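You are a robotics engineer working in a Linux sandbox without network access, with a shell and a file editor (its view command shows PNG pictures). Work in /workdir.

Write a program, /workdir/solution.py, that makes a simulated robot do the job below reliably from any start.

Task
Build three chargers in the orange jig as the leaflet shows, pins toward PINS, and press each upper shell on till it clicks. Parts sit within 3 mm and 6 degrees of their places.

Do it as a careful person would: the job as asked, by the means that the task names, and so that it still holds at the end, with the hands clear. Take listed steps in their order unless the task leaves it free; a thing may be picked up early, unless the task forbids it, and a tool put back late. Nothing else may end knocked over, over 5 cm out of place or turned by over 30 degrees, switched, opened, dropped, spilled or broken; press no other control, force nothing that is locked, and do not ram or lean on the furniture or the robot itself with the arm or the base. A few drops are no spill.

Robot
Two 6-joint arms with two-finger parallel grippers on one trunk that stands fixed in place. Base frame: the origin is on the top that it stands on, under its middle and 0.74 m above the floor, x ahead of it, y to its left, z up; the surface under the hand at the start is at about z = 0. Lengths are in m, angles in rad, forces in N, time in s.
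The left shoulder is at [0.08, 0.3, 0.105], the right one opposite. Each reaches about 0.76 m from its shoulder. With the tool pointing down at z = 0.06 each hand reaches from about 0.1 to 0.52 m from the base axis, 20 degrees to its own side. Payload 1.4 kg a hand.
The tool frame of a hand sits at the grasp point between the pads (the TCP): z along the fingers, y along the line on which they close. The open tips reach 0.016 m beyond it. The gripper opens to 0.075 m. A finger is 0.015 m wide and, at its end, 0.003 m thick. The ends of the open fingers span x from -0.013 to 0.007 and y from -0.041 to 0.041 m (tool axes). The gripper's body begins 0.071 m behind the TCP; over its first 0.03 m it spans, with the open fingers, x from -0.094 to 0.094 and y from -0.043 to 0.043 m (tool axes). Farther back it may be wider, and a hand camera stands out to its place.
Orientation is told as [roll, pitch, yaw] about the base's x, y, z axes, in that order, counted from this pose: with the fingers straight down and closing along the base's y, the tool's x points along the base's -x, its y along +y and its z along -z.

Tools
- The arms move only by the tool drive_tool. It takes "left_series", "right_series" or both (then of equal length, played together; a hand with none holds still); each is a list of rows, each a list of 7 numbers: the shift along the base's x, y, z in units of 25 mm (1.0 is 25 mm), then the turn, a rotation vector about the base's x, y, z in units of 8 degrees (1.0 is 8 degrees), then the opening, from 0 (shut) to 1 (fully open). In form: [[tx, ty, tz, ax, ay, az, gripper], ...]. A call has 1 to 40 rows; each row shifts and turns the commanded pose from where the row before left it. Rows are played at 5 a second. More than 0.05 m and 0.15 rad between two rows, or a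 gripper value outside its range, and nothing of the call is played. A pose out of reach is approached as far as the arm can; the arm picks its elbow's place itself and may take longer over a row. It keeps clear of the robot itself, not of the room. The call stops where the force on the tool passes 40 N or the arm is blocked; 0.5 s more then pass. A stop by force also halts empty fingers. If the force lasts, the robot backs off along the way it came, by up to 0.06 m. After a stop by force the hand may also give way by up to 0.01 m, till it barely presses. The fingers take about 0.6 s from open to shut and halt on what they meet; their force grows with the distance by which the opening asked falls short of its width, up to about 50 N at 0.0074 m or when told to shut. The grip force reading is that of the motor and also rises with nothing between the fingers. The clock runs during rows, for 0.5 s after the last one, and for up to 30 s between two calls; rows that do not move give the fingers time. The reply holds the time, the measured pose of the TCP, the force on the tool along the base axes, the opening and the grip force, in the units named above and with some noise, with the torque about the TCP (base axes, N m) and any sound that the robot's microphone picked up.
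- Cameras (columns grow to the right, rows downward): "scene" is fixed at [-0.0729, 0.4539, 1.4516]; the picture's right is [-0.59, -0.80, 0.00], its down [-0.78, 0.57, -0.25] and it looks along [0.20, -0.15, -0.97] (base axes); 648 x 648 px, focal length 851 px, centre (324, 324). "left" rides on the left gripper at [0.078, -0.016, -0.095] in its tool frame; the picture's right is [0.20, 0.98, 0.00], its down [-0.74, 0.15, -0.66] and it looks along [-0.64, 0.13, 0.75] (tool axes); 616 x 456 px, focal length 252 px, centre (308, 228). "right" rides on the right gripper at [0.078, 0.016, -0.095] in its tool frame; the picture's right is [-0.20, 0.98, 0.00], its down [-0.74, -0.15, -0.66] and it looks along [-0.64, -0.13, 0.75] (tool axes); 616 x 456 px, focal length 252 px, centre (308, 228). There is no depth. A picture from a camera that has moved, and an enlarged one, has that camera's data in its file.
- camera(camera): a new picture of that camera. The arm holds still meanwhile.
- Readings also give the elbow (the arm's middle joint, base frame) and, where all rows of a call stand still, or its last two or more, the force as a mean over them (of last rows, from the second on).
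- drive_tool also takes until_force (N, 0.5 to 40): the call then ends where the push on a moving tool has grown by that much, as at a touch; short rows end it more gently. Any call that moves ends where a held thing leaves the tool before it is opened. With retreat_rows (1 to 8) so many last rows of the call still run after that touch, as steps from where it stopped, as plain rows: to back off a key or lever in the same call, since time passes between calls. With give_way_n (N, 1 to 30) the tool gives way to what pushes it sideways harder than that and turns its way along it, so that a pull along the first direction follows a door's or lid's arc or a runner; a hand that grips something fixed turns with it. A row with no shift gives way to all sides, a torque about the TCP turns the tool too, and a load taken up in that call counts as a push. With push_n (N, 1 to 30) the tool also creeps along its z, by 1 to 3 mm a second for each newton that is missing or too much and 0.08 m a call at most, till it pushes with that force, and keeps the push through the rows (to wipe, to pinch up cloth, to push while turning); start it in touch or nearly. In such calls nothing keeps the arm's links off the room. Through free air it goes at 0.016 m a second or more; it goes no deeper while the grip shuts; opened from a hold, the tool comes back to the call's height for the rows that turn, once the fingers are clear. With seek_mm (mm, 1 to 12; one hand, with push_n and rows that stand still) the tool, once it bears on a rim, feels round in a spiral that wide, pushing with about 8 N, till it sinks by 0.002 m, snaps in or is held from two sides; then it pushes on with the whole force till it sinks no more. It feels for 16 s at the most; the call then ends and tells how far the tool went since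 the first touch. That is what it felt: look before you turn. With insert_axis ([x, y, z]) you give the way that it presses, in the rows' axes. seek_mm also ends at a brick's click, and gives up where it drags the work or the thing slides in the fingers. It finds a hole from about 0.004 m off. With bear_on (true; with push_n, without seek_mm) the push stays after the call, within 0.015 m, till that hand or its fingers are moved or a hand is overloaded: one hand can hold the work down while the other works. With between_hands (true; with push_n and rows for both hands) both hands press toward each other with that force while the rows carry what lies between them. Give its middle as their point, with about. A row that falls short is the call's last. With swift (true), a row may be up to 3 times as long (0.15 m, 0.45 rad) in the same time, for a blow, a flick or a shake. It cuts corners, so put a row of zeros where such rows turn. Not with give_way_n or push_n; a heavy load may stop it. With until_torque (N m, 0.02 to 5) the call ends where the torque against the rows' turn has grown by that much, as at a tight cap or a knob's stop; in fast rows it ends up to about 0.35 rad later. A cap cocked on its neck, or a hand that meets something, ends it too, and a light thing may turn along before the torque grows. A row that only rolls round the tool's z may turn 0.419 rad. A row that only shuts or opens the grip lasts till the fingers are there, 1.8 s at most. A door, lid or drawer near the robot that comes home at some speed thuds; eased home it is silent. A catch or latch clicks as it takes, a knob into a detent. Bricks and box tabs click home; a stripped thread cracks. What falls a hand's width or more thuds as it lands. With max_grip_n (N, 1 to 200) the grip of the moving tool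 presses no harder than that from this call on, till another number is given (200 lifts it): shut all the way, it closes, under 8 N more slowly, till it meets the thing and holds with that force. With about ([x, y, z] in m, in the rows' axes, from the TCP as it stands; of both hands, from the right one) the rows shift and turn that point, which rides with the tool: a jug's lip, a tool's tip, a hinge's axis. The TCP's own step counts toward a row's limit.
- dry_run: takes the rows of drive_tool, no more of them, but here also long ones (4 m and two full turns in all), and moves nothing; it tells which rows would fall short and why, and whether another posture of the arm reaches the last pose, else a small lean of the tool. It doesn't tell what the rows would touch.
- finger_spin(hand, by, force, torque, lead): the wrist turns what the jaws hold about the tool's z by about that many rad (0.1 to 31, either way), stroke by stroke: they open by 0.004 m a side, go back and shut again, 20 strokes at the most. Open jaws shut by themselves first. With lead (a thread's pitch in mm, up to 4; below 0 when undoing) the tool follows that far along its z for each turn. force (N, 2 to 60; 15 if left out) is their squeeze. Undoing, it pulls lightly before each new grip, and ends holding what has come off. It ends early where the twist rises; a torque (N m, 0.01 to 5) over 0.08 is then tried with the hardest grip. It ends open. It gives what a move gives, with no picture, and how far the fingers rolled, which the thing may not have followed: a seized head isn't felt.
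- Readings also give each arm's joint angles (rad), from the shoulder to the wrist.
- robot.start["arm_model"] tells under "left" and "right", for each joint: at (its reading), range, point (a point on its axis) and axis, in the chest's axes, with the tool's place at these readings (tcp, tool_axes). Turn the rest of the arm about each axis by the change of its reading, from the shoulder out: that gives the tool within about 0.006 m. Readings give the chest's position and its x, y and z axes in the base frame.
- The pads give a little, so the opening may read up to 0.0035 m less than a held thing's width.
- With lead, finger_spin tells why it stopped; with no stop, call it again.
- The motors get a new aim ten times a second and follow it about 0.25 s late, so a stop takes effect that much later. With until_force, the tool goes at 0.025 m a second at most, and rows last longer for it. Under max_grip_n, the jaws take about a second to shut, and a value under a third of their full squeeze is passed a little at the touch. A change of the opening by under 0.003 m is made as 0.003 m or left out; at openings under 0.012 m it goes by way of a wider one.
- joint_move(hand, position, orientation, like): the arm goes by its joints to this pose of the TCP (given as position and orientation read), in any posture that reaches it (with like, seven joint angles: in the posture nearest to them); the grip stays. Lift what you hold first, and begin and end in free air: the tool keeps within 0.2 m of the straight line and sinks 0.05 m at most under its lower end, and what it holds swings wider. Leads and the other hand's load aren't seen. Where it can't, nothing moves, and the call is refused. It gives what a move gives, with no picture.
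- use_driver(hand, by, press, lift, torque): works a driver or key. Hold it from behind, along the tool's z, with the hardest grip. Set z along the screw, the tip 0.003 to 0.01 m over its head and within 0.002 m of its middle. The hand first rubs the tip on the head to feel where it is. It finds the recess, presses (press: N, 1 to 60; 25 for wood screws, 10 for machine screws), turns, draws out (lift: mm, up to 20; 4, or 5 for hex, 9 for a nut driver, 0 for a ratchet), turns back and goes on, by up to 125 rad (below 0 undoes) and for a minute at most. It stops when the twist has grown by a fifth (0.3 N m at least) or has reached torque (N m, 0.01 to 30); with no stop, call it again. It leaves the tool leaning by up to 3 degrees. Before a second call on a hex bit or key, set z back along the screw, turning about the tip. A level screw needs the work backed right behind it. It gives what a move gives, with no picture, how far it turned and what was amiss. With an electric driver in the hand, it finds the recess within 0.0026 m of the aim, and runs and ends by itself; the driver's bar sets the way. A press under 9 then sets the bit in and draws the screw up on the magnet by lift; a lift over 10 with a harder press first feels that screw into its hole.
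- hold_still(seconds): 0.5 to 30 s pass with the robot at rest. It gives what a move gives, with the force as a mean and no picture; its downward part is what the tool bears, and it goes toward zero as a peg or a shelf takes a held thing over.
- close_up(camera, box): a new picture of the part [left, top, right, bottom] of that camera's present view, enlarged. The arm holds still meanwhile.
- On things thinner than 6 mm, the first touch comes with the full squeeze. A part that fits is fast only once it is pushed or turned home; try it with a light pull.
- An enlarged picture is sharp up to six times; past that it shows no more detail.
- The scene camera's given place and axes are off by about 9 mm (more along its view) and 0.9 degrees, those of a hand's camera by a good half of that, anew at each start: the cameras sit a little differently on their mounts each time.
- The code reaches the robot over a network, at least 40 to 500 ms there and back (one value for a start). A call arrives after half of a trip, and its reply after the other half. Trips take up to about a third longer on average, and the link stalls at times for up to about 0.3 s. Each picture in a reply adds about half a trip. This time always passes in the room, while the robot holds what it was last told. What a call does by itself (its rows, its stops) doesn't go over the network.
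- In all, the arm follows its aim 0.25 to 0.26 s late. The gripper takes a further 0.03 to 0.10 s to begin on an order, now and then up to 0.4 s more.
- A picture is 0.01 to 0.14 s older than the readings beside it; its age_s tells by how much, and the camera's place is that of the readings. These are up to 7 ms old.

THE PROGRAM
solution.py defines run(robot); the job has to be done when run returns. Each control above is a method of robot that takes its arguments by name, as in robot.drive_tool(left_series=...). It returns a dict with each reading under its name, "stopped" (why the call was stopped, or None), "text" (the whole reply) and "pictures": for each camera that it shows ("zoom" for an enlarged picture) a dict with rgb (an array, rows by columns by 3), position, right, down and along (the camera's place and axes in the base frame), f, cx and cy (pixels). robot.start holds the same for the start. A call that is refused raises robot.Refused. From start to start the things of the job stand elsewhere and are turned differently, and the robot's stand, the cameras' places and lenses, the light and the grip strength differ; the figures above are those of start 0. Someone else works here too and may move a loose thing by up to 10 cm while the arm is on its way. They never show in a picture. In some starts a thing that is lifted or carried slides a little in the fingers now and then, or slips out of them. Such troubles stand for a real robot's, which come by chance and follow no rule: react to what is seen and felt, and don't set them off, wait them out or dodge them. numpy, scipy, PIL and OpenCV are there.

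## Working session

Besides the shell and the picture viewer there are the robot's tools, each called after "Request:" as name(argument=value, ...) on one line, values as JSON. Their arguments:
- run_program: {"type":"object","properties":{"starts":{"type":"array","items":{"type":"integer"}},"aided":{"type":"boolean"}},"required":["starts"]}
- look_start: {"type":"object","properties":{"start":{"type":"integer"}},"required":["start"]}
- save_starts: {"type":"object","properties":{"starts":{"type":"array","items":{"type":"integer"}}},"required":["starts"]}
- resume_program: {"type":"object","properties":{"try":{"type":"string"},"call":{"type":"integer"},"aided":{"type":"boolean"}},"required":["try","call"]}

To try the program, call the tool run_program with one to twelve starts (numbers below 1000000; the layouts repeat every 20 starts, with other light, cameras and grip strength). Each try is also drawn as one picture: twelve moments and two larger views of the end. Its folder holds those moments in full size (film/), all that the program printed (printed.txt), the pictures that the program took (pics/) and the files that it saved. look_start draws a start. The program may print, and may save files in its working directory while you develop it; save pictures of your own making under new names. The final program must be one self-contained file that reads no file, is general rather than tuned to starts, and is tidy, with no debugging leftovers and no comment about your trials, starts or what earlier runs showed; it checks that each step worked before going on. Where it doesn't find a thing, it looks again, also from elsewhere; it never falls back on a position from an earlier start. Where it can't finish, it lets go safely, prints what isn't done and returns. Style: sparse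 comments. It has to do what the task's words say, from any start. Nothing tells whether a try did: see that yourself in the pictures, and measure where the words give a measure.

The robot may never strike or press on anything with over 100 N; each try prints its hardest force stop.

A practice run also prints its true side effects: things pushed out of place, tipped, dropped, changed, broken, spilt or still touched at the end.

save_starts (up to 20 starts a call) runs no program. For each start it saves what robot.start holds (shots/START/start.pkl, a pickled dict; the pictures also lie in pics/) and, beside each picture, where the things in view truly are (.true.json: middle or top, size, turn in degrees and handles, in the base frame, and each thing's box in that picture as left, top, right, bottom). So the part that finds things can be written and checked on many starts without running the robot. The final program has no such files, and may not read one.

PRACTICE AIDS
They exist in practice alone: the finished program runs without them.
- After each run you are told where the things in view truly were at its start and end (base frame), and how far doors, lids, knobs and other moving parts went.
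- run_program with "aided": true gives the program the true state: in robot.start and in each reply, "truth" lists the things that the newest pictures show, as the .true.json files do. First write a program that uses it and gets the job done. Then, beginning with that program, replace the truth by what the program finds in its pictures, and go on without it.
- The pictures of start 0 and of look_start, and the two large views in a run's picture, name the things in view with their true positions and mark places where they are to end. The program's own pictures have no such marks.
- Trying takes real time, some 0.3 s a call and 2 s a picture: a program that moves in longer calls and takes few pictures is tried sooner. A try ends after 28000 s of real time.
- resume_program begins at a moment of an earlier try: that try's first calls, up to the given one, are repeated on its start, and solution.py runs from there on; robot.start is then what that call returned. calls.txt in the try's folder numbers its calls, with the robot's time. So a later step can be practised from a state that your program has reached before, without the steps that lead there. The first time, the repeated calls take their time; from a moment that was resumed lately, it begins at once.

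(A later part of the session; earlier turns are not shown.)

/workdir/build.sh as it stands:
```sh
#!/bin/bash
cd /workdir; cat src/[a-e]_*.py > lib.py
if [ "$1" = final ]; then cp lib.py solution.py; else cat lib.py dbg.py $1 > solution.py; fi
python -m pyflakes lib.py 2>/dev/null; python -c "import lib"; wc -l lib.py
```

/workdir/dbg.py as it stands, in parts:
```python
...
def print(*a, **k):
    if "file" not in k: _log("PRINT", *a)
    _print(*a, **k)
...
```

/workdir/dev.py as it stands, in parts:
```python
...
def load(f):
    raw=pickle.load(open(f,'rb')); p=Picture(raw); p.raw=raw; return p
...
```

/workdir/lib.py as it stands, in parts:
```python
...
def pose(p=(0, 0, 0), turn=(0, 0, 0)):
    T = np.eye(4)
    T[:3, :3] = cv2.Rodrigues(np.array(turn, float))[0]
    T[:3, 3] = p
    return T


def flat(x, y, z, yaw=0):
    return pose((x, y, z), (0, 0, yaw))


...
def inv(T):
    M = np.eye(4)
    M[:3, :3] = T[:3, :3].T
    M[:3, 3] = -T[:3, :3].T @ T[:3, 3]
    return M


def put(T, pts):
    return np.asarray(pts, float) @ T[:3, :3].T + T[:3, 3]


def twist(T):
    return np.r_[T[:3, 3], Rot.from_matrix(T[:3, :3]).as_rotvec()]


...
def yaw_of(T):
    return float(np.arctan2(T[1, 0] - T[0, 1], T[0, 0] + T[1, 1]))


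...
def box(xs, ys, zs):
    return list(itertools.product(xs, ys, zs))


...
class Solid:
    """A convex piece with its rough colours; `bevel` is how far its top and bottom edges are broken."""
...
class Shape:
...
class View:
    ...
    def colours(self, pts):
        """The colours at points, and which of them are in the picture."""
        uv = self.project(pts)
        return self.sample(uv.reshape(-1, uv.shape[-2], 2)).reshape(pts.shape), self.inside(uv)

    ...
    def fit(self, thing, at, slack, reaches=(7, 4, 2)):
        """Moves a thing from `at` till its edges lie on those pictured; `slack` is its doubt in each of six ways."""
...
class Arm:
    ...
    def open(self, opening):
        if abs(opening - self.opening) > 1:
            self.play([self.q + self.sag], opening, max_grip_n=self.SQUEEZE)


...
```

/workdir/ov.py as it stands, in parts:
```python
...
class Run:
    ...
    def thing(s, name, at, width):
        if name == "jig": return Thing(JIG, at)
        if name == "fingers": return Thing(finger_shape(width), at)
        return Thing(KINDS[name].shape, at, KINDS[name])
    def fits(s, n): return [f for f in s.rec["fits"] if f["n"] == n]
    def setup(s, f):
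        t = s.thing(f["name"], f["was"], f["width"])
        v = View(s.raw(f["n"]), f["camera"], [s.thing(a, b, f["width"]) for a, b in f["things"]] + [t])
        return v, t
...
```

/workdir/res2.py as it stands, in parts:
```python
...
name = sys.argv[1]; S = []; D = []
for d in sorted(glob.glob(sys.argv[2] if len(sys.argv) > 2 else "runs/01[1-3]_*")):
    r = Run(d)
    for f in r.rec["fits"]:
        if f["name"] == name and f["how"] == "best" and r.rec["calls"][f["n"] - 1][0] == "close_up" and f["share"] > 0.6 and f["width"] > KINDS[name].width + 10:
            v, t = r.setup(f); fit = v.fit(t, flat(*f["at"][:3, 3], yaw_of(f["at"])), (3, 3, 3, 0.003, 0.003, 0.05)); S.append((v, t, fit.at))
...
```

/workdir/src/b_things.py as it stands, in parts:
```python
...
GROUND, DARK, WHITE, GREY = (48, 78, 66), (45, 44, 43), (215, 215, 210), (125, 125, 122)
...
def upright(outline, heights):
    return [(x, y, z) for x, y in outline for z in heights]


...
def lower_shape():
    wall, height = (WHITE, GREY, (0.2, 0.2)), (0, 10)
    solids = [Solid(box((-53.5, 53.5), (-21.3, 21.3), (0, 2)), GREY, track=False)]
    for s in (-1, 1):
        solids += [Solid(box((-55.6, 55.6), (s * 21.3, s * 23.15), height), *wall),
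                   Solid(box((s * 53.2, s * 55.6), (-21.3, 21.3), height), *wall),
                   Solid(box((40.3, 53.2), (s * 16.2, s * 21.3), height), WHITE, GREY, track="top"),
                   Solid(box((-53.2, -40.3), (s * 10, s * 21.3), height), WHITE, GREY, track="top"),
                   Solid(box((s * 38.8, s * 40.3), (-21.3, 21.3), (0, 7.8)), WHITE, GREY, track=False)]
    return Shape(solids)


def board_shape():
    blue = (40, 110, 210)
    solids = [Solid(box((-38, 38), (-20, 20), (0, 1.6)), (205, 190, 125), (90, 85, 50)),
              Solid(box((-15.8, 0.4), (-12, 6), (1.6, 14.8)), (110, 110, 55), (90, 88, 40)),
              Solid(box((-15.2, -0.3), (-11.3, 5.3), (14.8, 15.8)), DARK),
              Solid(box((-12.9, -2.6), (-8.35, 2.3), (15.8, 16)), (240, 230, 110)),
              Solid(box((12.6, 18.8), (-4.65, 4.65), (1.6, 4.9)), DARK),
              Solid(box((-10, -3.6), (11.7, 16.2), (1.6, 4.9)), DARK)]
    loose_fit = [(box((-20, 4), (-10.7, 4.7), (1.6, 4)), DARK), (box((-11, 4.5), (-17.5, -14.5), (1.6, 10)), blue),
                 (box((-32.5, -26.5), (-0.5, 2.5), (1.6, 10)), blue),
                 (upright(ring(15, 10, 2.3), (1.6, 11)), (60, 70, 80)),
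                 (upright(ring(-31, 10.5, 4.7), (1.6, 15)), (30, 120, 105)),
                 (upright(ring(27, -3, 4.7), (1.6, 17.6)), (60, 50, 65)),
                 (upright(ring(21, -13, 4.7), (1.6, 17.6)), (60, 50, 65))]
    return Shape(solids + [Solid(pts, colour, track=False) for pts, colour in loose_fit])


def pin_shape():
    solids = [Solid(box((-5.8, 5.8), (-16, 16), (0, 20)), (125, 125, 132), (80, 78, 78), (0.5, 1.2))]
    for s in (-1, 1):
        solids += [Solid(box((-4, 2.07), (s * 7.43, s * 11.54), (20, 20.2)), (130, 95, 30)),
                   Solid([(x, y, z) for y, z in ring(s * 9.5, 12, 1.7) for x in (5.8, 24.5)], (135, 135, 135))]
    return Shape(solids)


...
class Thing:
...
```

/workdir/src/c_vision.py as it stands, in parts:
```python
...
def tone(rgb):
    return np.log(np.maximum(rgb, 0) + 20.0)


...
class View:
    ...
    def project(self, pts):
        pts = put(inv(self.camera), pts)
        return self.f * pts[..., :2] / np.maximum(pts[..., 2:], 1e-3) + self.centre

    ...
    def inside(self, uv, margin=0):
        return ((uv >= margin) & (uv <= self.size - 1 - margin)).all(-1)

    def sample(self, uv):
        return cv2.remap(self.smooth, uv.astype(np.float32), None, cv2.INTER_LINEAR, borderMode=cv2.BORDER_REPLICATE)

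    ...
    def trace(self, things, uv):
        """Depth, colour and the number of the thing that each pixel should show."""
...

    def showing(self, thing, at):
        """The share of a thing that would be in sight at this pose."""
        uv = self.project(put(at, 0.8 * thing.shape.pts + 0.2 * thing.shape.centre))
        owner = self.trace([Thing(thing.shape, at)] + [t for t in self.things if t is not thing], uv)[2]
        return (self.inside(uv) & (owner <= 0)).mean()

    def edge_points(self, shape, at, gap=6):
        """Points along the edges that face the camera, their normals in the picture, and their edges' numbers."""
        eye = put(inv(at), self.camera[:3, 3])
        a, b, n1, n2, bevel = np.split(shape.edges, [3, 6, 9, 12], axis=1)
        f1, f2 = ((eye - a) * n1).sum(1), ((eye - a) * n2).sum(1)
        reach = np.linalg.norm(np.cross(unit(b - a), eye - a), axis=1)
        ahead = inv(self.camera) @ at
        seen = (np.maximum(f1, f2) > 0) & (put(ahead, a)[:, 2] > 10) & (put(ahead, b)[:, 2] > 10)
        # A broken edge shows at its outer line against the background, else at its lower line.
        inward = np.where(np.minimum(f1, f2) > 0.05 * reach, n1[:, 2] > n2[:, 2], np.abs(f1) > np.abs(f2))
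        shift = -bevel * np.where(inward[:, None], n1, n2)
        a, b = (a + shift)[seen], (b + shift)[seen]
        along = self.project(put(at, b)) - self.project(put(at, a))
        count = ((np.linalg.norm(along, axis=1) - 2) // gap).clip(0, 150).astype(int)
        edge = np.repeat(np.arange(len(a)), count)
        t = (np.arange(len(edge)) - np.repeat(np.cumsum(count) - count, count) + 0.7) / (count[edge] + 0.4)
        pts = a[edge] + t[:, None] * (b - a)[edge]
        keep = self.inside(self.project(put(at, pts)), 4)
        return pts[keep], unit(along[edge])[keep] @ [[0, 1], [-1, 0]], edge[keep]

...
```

View /workdir/tmp/ov.png

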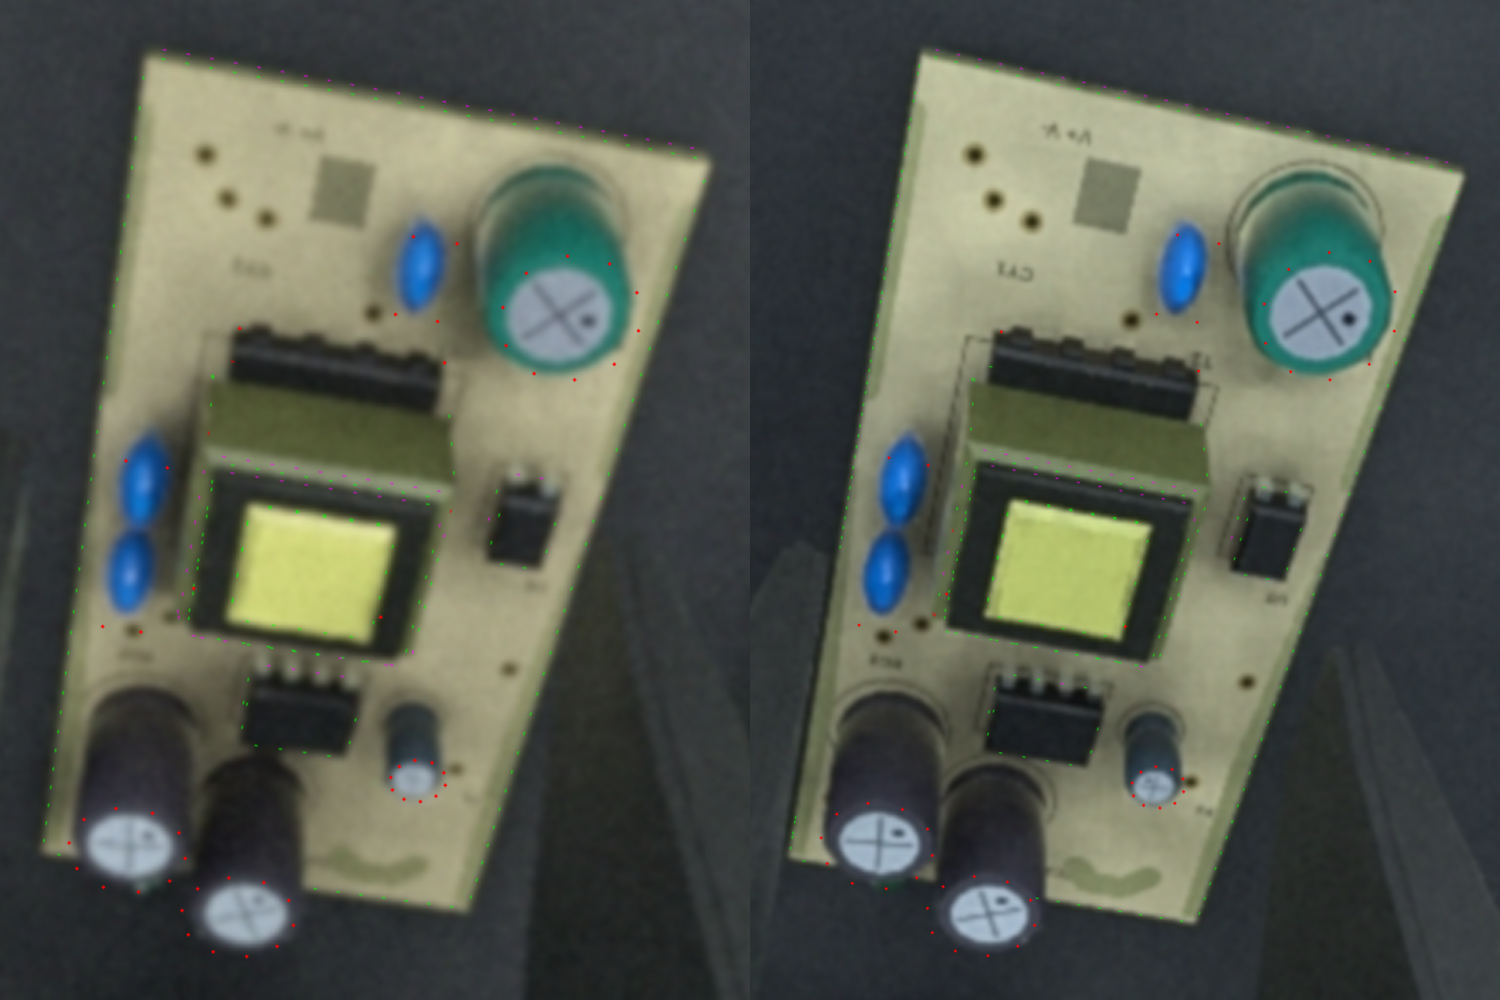

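```bash
cd /workdir && cat > disc.py <<'EOF'
from res import *
from scipy.optimize import minimize
S = []
for d in sorted(glob.glob("runs/01[1-3]_*")):
    r = Run(d)
    for f in r.rec["fits"]:
        if f["name"] == "board" and f["how"] == "best" and r.rec["calls"][f["n"] - 1][0] == "close_up" and f["share"] > 0.7 and f["width"] > 28:
            v, t = r.setup(f); S.append((v, v.fit(t, flat(*f["at"][:3, 3], yaw_of(f["at"])), (3, 3, 3, 0.003, 0.003, 0.05)).at))
        if f["name"] == "board" and f["how"] == "best" and r.rec["calls"][f["n"] - 1][0] == "camera" and f["share"] > 0.9 and f["count"] > 85:
            v, t = r.setup(f); S.append((v, f["at"]))
a = np.arange(24) * np.pi / 12
def cost(p):
    c = 0
    for v, at in S:
        ring = lambda r: v.colours(put(at, np.c_[p[0] + r * np.cos(a), p[1] + r * np.sin(a), np.full(24, p[2])]))[0][:, 0]
        c += (ring(p[3] + 0.25) - ring(p[3] - 0.25)).mean()
    return c / len(S)
for p in ((-31.3, 10.2, 15, 3.6), (27, -3, 17.6, 3.6), (21, -13, 17.6, 3.6), (15, 10, 11, 1.7)):
    r = minimize(cost, p, method="Nelder-Mead", options=dict(xatol=0.02, fatol=0.02, initial_simplex=np.array(p) + np.vstack([np.zeros(4), 0.4 * np.eye(4)]))); print(len(S), r.x, r.fun)
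EOF
python disc.py; python res2.py "pin block"
```

```text
39 [-31.16   9.76  15.02   3.47] -61.96931838989258
39 [26.61 -2.35 17.61  3.32] -50.32966613769531
39 [ 20.41 -12.85  17.82   3.31] -49.74191665649414
39 [15.11  9.69 10.73  1.64] -29.783260345458984
8 [-0.39  0.83  0.05 -0.12 -0.16 -6.38  4.09 -3.24] [0.79 0.03 0.03 0.07 0.13 3.31 3.23 2.05]
0 [ -5.8 -16.    0. ] [ -5.8 -16.   20. ] y n 8 found 1.00 q 0.94 med +0.02 iqr 0.08
1 [ -5.8 -16.    0. ] [-5.8 16.   0. ] x n 19 found 1.00 q 0.96 med -0.06 iqr 0.05
2 [ -5.8 -16.   20. ] [-5.8 16.  20. ] x n 23 found 1.00 q 1.00 med +0.01 iqr 0.06
3 [-5.8 16.   0. ] [-5.8 16.  20. ] y n 8 found 1.00 q 0.89 med -0.00 iqr 0.09
5 [ -5.8 -16.   20. ] [  5.8 -16.   20. ] y n 6 found 1.00 q 1.00 med +0.02 iqr 0.04
9 [-5.8 16.  20. ] [ 5.8 16.  20. ] y n 6 found 1.00 q 1.00 med +0.03 iqr 0.05
10 [  5.8 -16.   20. ] [ 5.8 16.  20. ] x n 17 found 1.00 q 1.00 med +0.03 iqr 0.13
13 [-4.   -7.43 20.  ] [ -4.   -11.54  20.  ] x n 2 found 1.00 q 1.00 med +0.13 iqr 0.06
14 [-4.   -7.43 20.2 ] [ -4.   -11.54  20.2 ] x n 2 found 1.00 q 1.00 med +0.02 iqr 0.08
17 [ -4.   -11.54  20.2 ] [  2.07 -11.54  20.2 ] y n 3 found 1.00 q 1.00 med +0.08 iqr 0.02
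19 [-4.   -7.43 20.  ] [ 2.07 -7.43 20.  ] y n 3 found 1.00 q 1.00 med -0.04 iqr 0.05
21 [-4.   -7.43 20.2 ] [ 2.07 -7.43 20.2 ] y n 3 found 1.00 q 1.00 med -0.02 iqr 0.05
22 [ 2.07 -7.43 20.2 ] [  2.07 -11.54  20.2 ] x n 2 found 1.00 q 1.00 med +0.08 iqr 0.03
35 [  5.8  -11.12  12.53] [ 24.5  -11.12  12.53] y n 6 found 1.00 q 1.00 med +0.12 iqr 0.24
39 [  5.8  -10.5   13.38] [ 24.5  -10.5   13.38] y n 7 found 1.00 q 1.00 med -0.29 iqr 0.27
49 [ 5.8  -7.88 11.47] [24.5  -7.88 11.47] y n 6 found 1.00 q 1.00 med -0.04 iqr 0.51
51 [ 5.8  -7.88 12.53] [24.5  -7.88 12.53] y n 6 found 1.00 q 0.99 med +0.12 iqr 0.55
55 [-4.    7.43 20.  ] [-4.   11.54 20.  ] x n 2 found 1.00 q 1.00 med +0.06 iqr 0.03
56 [-4.    7.43 20.2 ] [-4.   11.54 20.2 ] x n 2 found 1.00 q 1.00 med -0.06 iqr 0.05
59 [-4.    7.43 20.2 ] [ 2.07  7.43 20.2 ] y n 3 found 1.00 q 1.00 med +0.08 iqr 0.03
61 [-4.   11.54 20.  ] [ 2.07 11.54 20.  ] y n 3 found 1.00 q 1.00 med -0.05 iqr 0.04
63 [-4.   11.54 20.2 ] [ 2.07 11.54 20.2 ] y n 3 found 1.00 q 1.00 med -0.04 iqr 0.04
64 [ 2.07  7.43 20.2 ] [ 2.07 11.54 20.2 ] x n 2 found 1.00 q 1.00 med -0.00 iqr 0.06
77 [ 5.8   7.88 12.53] [24.5   7.88 12.53] y n 7 found 1.00 q 1.00 med -0.18 iqr 0.67
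81 [ 5.8   8.5  13.38] [24.5   8.5  13.38] y n 7 found 1.00 q 0.97 med -0.65 iqr 0.68
89 [ 5.8  10.5  13.38] [24.5  10.5  13.38] y n 7 found 1.00 q 1.00 med +0.43 iqr 0.59
91 [ 5.8  11.12 11.47] [24.5  11.12 11.47] y n 5 found 1.00 q 0.99 med -0.21 iqr 0.56
93 [ 5.8  11.12 12.53] [24.5  11.12 12.53] y n 7 found 1.00 q 1.00 med -0.20 iqr 0.59
```

```bash
cd /workdir && python - <<'EOF'
s=open('src/b_things.py').read()
a=s.index("def board_shape"); b=s.index("def pin_shape")
s=s[:a]+'''def board_shape():
    blue, metal = (40, 110, 210), (165, 170, 185)
    cans = [(-31.15, 9.75, 15, 3.45, (30, 120, 105)), (26.6, -2.35, 17.6, 3.3, (60, 50, 65)),
            (20.4, -12.85, 17.8, 3.3, (60, 50, 65))]
    marked = [(box((-38, 38), (-20, 20), (0, 1.6)), (205, 190, 125), (90, 85, 50)),
              (box((-15.3, -0.65), (-11.25, 5.05), (14.8, 15.8)), DARK),
              (box((-12.9, -2.5), (-8.4, 2.3), (15.8, 16)), (240, 230, 110)),
              (box((12.6, 18.8), (-4.75, 4.75), (1.6, 4.9)), DARK),
              (box((-10, -3.6), (11.6, 16.3), (1.6, 4.9)), DARK)]
    marked += [(upright(ring(x, y, 1.03 * r), (z - 0.05, z)), metal) for x, y, z, r, _ in cans]
    plain = [(box((-16.3, 0), (-12, 5.8), (1.6, 14.8)), (110, 110, 55)), (box((-20, 4), (-10.7, 4.7), (1.6, 4)), DARK),
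             (box((-11, 2.5), (-17.3, -14.5), (1.6, 9.5)), blue), (box((-32.5, -26.5), (-1, 2), (1.6, 9)), blue),
             (upright(ring(15.1, 9.7, 2.3), (1.6, 10.7)), (60, 70, 80))]
    plain += [(upright(ring(x, y, r + 1.4), (1.6, z - 0.05)), colour) for x, y, z, r, colour in cans]
    return Shape([Solid(*piece, track="top") for piece in marked] + [Solid(*piece, track=False) for piece in plain])


'''+s[b:]
open('src/b_things.py','w').write(s)
EOF
./build.sh; cat > held.py <<'EOF'
from ov import *
# stability of in-hand fits: start each from the first picture's tight result
name = sys.argv[1]
for d in sys.argv[2:]:
    r = Run(d); L = open(r.d + "/log.txt").read().split("\n"); on = False
    for l in L:
        if "INSERT" in l: on, rel = True, None
        if "SEATED" in l: on = False
        if on and f"bay" in l and name in l:
            n = int(l.split()[0]); f = [f for f in r.fits(n) if f["name"] == name][0]; v, t = r.setup(f)
            if rel is None: rel = inv(v.camera) @ f["was"]; print("--")
            at = t.at = v.camera @ rel
            a = v.fit(t, at, (1, 0.5, 1, 0.006, 0.02, 0.008), (3, 2)); b = v.fit(t, at, (2, 0.5, 2, 0.006, 0.04, 0.008), (7, 4, 2))
            sh = [v.fit(t, a.at @ pose(s), (.02,) * 3 + (1e-4,) * 3, (2,)).share for s in ((0, 0, 0), (0, 0, 1), (0, 0, 3), (1, 0, 0))]
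            K = [1, 1, 1, 1e3, 1e3, 1e3]
            print(d[-2:], n, (twist(inv(at) @ a.at) * K).round(1), f"{a.share:.2f}", (twist(inv(at) @ b.at) * K)[[0, 2, 4]].round(1), f"{b.share:.2f}", np.round(sh, 2))
EOF
python held.py board 013_start29 013_start46 | head -48
```

```text
1060 lib.py
--
29 102 [-0.6  0.1 -0.2 -2.7  0.9 -3.5] 0.98 [-0.6 -0.2  1. ] 0.98 [0.98 0.77 0.28 0.56]
29 107 [-1.   0.1  0.3  4.8  7.5 -2.7] 0.81 [-1.1  0.4  8.1] 0.82 [0.8  0.59 0.25 0.44]
29 114 [-0.8 -0.   0.  -2.1  5.1 -4.2] 0.91 [-0.9  0.1  5.5] 0.91 [0.91 0.54 0.29 0.55]
29 119 [-0.8 -0.   0.  -2.4  4.6 -4.1] 0.92 [-0.8  0.1  5. ] 0.92 [0.92 0.55 0.3  0.55]
29 126 [-0.8  0.   0.  -2.4  5.2 -2.6] 0.85 [-0.9  0.1  5.7] 0.84 [0.85 0.5  0.28 0.5 ]
29 129 [-0.6 -0.  -0.  -5.5 -9.1 -2.1] 0.92 [-0.6 -0.  -9.3] 0.92 [0.93 0.48 0.34 0.53]
--
29 218 [ -0.4   0.1   0.3   1.7 -12.6  -3.5] 0.97 [ -0.4   0.3 -13.2] 0.97 [0.97 0.71 0.27 0.61]
29 223 [-0.5  0.1  0.  -4.8  0.9 -2.5] 0.74 [-0.5  0.1  1.2] 0.74 [0.74 0.33 0.16 0.35]
29 230 [-0.8  0.1  0.4  1.7  2.8 -1.3] 0.93 [-0.8  0.4  3. ] 0.93 [0.93 0.58 0.25 0.57]
29 237 [-0.8  0.   0.3 -1.9  4.2 -2.2] 0.91 [-0.8  0.4  4.3] 0.92 [0.92 0.54 0.27 0.54]
29 244 [-0.7  0.1  0.5  1.1 -3.6 -2.6] 0.80 [-0.7  0.5 -3.5] 0.80 [0.8  0.47 0.27 0.4 ]
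29 247 [-0.6  0.2  0.1  0.6  3.1 -1.4] 0.87 [-0.6  0.1  3.1] 0.86 [0.88 0.42 0.22 0.45]
--
29 319 [ 0.3  0.  -0.4 -2.3 -5.3 -1.9] 0.96 [  0.6  -0.1 -28.9] 0.94 [0.97 0.78 0.26 0.63]
29 321 [ 0.1 -0.  -0.3 -4.2  3.1 -1.4] 0.93 [ 0.1 -0.3  3.1] 0.93 [0.93 0.52 0.28 0.55]
29 327 [ 0.  -0.  -0.2 -4.1  3.5 -0.8] 0.81 [ 0.  -0.2  3.4] 0.80 [0.81 0.43 0.32 0.43]
29 330 [ 0.1  0.1 -0.3 -1.6  2.5  0.1] 0.70 [ 0.2 -0.4  1. ] 0.68 [0.67 0.3  0.15 0.29]
29 332 [ 0.  -0.  -0.2 -1.8  3.6 -0.9] 0.77 [ 0.  -0.2  4.1] 0.77 [0.77 0.47 0.39 0.41]
29 335 [  1.2   0.3  -0.2   7.9 -62.8  -3.2] 0.93 [  1.3  -0.2 -64.1] 0.93 [0.93 0.57 0.21 0.49]
--
46 89 [0.8 0.2 0.2 1.6 1.6 1.3] 0.95 [0.8 0.2 1.4] 0.95 [0.95 0.75 0.26 0.54]
46 91 [0.6 0.1 0.3 1.6 2.3 0.7] 0.98 [0.6 0.3 2.2] 0.98 [0.98 0.66 0.25 0.55]
46 96 [0.7 0.1 0.3 0.7 3.2 0.5] 0.93 [0.7 0.3 3.2] 0.93 [0.93 0.52 0.36 0.47]
46 103 [0.6 0.1 0.4 0.6 3.3 0.2] 0.92 [0.6 0.4 3.4] 0.92 [0.92 0.63 0.29 0.5 ]
46 110 [0.9 0.1 0.3 1.  5.6 0.2] 0.79 [ 0.4  0.8 17.9] 0.86 [0.78 0.45 0.38 0.38]
46 113 [  0.9  -0.1   0.1 -11.8  -0.4  -5.3] 0.98 [ 0.9  0.1 -0.6] 0.98 [0.98 0.56 0.31 0.54]
```

```bash
cd /workdir && python - <<'EOF'
s=open('src/c_vision.py').read()
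a=s.index("    def showing"); b=s.index("    def edge_points")
s=s[:a]+'''    def looks(self, thing, at):
        """For a thing at a pose: the share of it in sight, its mean error in tone, and what error remains besides."""
        uv = self.project(put(at, thing.shape.pts))
        uv = np.dstack(np.meshgrid(*np.linspace(uv.min(0), uv.max(0), 40).T)).reshape(-1, 2)
        uv = uv[self.trace([Thing(thing.shape, at)], uv)[2] == 0]
        _, colour, owner = self.trace([Thing(thing.shape, at)] + [t for t in self.things if t is not thing], uv)
        seen = self.inside(uv) & (owner == 0)
        if not seen.any():
            return 0, np.zeros(3), 1
        error = tone(self.sample(uv[None, seen])[0]) - tone(colour[seen])
        return seen.mean(), error.mean(0), error.std(0).mean()

'''+s[b:]
open('src/c_vision.py','w').write(s)
s=open('src/b_things.py').read()
s=s.replace('''    solids = [Solid(box((-53.5, 53.5), (-21.3, 21.3), (0, 2)), GREY, track=False)]''','''    solids = [Solid(box((-53.5, 53.5), (-21.3, 21.3), (0, 2)), GREY, track=False),
              Solid(box((-36, 36), (-16, 16), (2, 2.1)), (185, 185, 182), track=False)]''')
open('src/b_things.py','w').write(s)
EOF
./build.sh; python - <<'EOF'
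import pickle
L=pickle.load(open('tmp/layouts.pkl','rb')); print(type(L), str(L[7])[:700])
EOF
sed -n 1,40p p9.py; ls runs/009_start25
```

```text
1067 lib.py
<class 'dict'> {'jig': (np.float64(297.0), np.float64(44.0), np.int64(0)), 'parts': [{'name': 'lower shell', 'centre': [0.26, 0.256, 0.009], 'size': [0.046, 0.111, 0.01], 'yaw': -72.0, 'tilt': 0, 'foot_top_z': [0.004, 0.014]}, {'name': 'charger board', 'centre': [0.372, 0.292, 0.013], 'size': [0.04, 0.076, 0.018], 'yaw': -72.0, 'tilt': 0, 'foot_top_z': [0.004, 0.022], 'box': [278, 39, 341, 155]}, {'name': 'pin block', 'centre': [0.39, -0.158, 0.014], 'size': [0.032, 0.031, 0.02], 'yaw': -100.0, 'tilt': 0, 'foot_top_z': [0.004, 0.024]}, {'name': 'port block', 'centre': [0.439, 0.314, 0.014], 'size': [0.018, 0.014, 0.02], 'yaw': -72.0, 'tilt': 0, 'foot_top_z': [0.004, 0.024], 'box': [310, 180, 332, 203]}, {'

import pickle,time
from PIL import Image
FLIP=pose(turn=(0,np.pi,0))
def tool(p,yaw,lean=0): return flat(*p,yaw)@pose(turn=(0,-lean,0))@FLIP
class A:
    def __init__(s,robot,h):
        s.robot,s.h=robot,h; st=robot.start; s.ch=Chain(st['arm_model'][h],frame(np.array(st['chest position'])*1000,st['chest axes'])); s.q=s.ch.rest; s.take(st); s.aim=s.read; s.qa=s.q; s.g=1
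    def take(s,r):
        s.r=r; s.read=pose(np.array(r[s.h+'_position'])*1000,Rot.from_euler('xyz',r[s.h+'_orientation']).as_rotvec())@FLIP
        s.q=s.ch.solve(s.read,np.array(r[s.h+'_joint angles'])[s.ch.JOINTS])[0]
    def play(s,qs):
        rows=[]
        for q in qs:
            T=s.ch.forward(q); d=shift_between(s.aim,T); rows.append([*map(float,d[:3]/25),*map(float,np.degrees(d[3:])/8),s.g]); s.aim=T
        s.qa=q; s.take(s.robot.drive_tool(**{s.h+'_series':rows}))
    def go(s,T):
        q,m=s.ch.solve(T,s.q); d=shift_between(s.aim,T); n=int(max(np.abs(q-s.qa).max()/.06,np.linalg.norm(d[:3])/25))+2
        s.play([s.qa+(q-s.qa)*t for t in np.linspace(0,1,min(n,38))[1:]]+[q]); return m
    def pic(s,name):
        p=dict(s.robot.camera(camera=s.h)['pictures'][s.h]); p['reading']={k:v for k,v in s.r.items() if k not in('pictures','text')}; p['hand']=s.h
        pickle.dump(p,open(name+'.pkl','wb')); Image.fromarray(p['rgb']).save(name+'.png')
def run(robot):
    t0=time.time(); L,R=A(robot,'left'),A(robot,'right'); rng=np.random.default_rng(1)
    pickle.dump(robot.start,open('start.pkl','wb'))
    def at(a,az,r,z,lean): b=a.ch.points[0]; return tool((b[0]+r*np.cos(az),b[1]+r*np.sin(az),z),az,lean)
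    for a in (L,R): a.go(pose((0,0,60))@a.aim)
    for a,azs in ((R,(.7,0)),(L,(.75,.1,-.55))):
        for az in azs: a.go(at(a,az,290,170,-.3)); a.pic(f'v_{a.h}_{az}')
        if a is R: a.go(at(a,-.3,250,170,0))
    L.go(tool((300,150,75),0)); data=[]; b=np.array([0,-.002,0,0,0,0])
    F=np.array([5,11,10,7,9,8])*1e-3
    for i in range(150):
        j=[0,1,2,3,4,2,3,1,2,3][i%10]; q0=L.q.copy(); 
        if i==0: home=q0.copy()
        d=1 if q0[j]<home[j] else -1
        e=d*F[j]*rng.uniform(.4,2.6); mode=i//10%3
        q=q0+b; q[j]+=e; qa=L.qa.copy()
        if mode==0: L.play([q])
        elif mode==1: L.play([qa+(q-qa)*t for t in (.25,.5,.75,1)])
calls.txt
data.pkl
film
film.png
pics
printed.txt
solution.py
start.pkl
v_left_-0.55.pkl
v_left_-0.55.png
v_left_0.1.pkl
v_left_0.1.png
v_left_0.75.pkl
v_left_0.75.png
v_right_0.7.pkl
v_right_0.7.png
v_right_0.pkl
v_right_0.png
```

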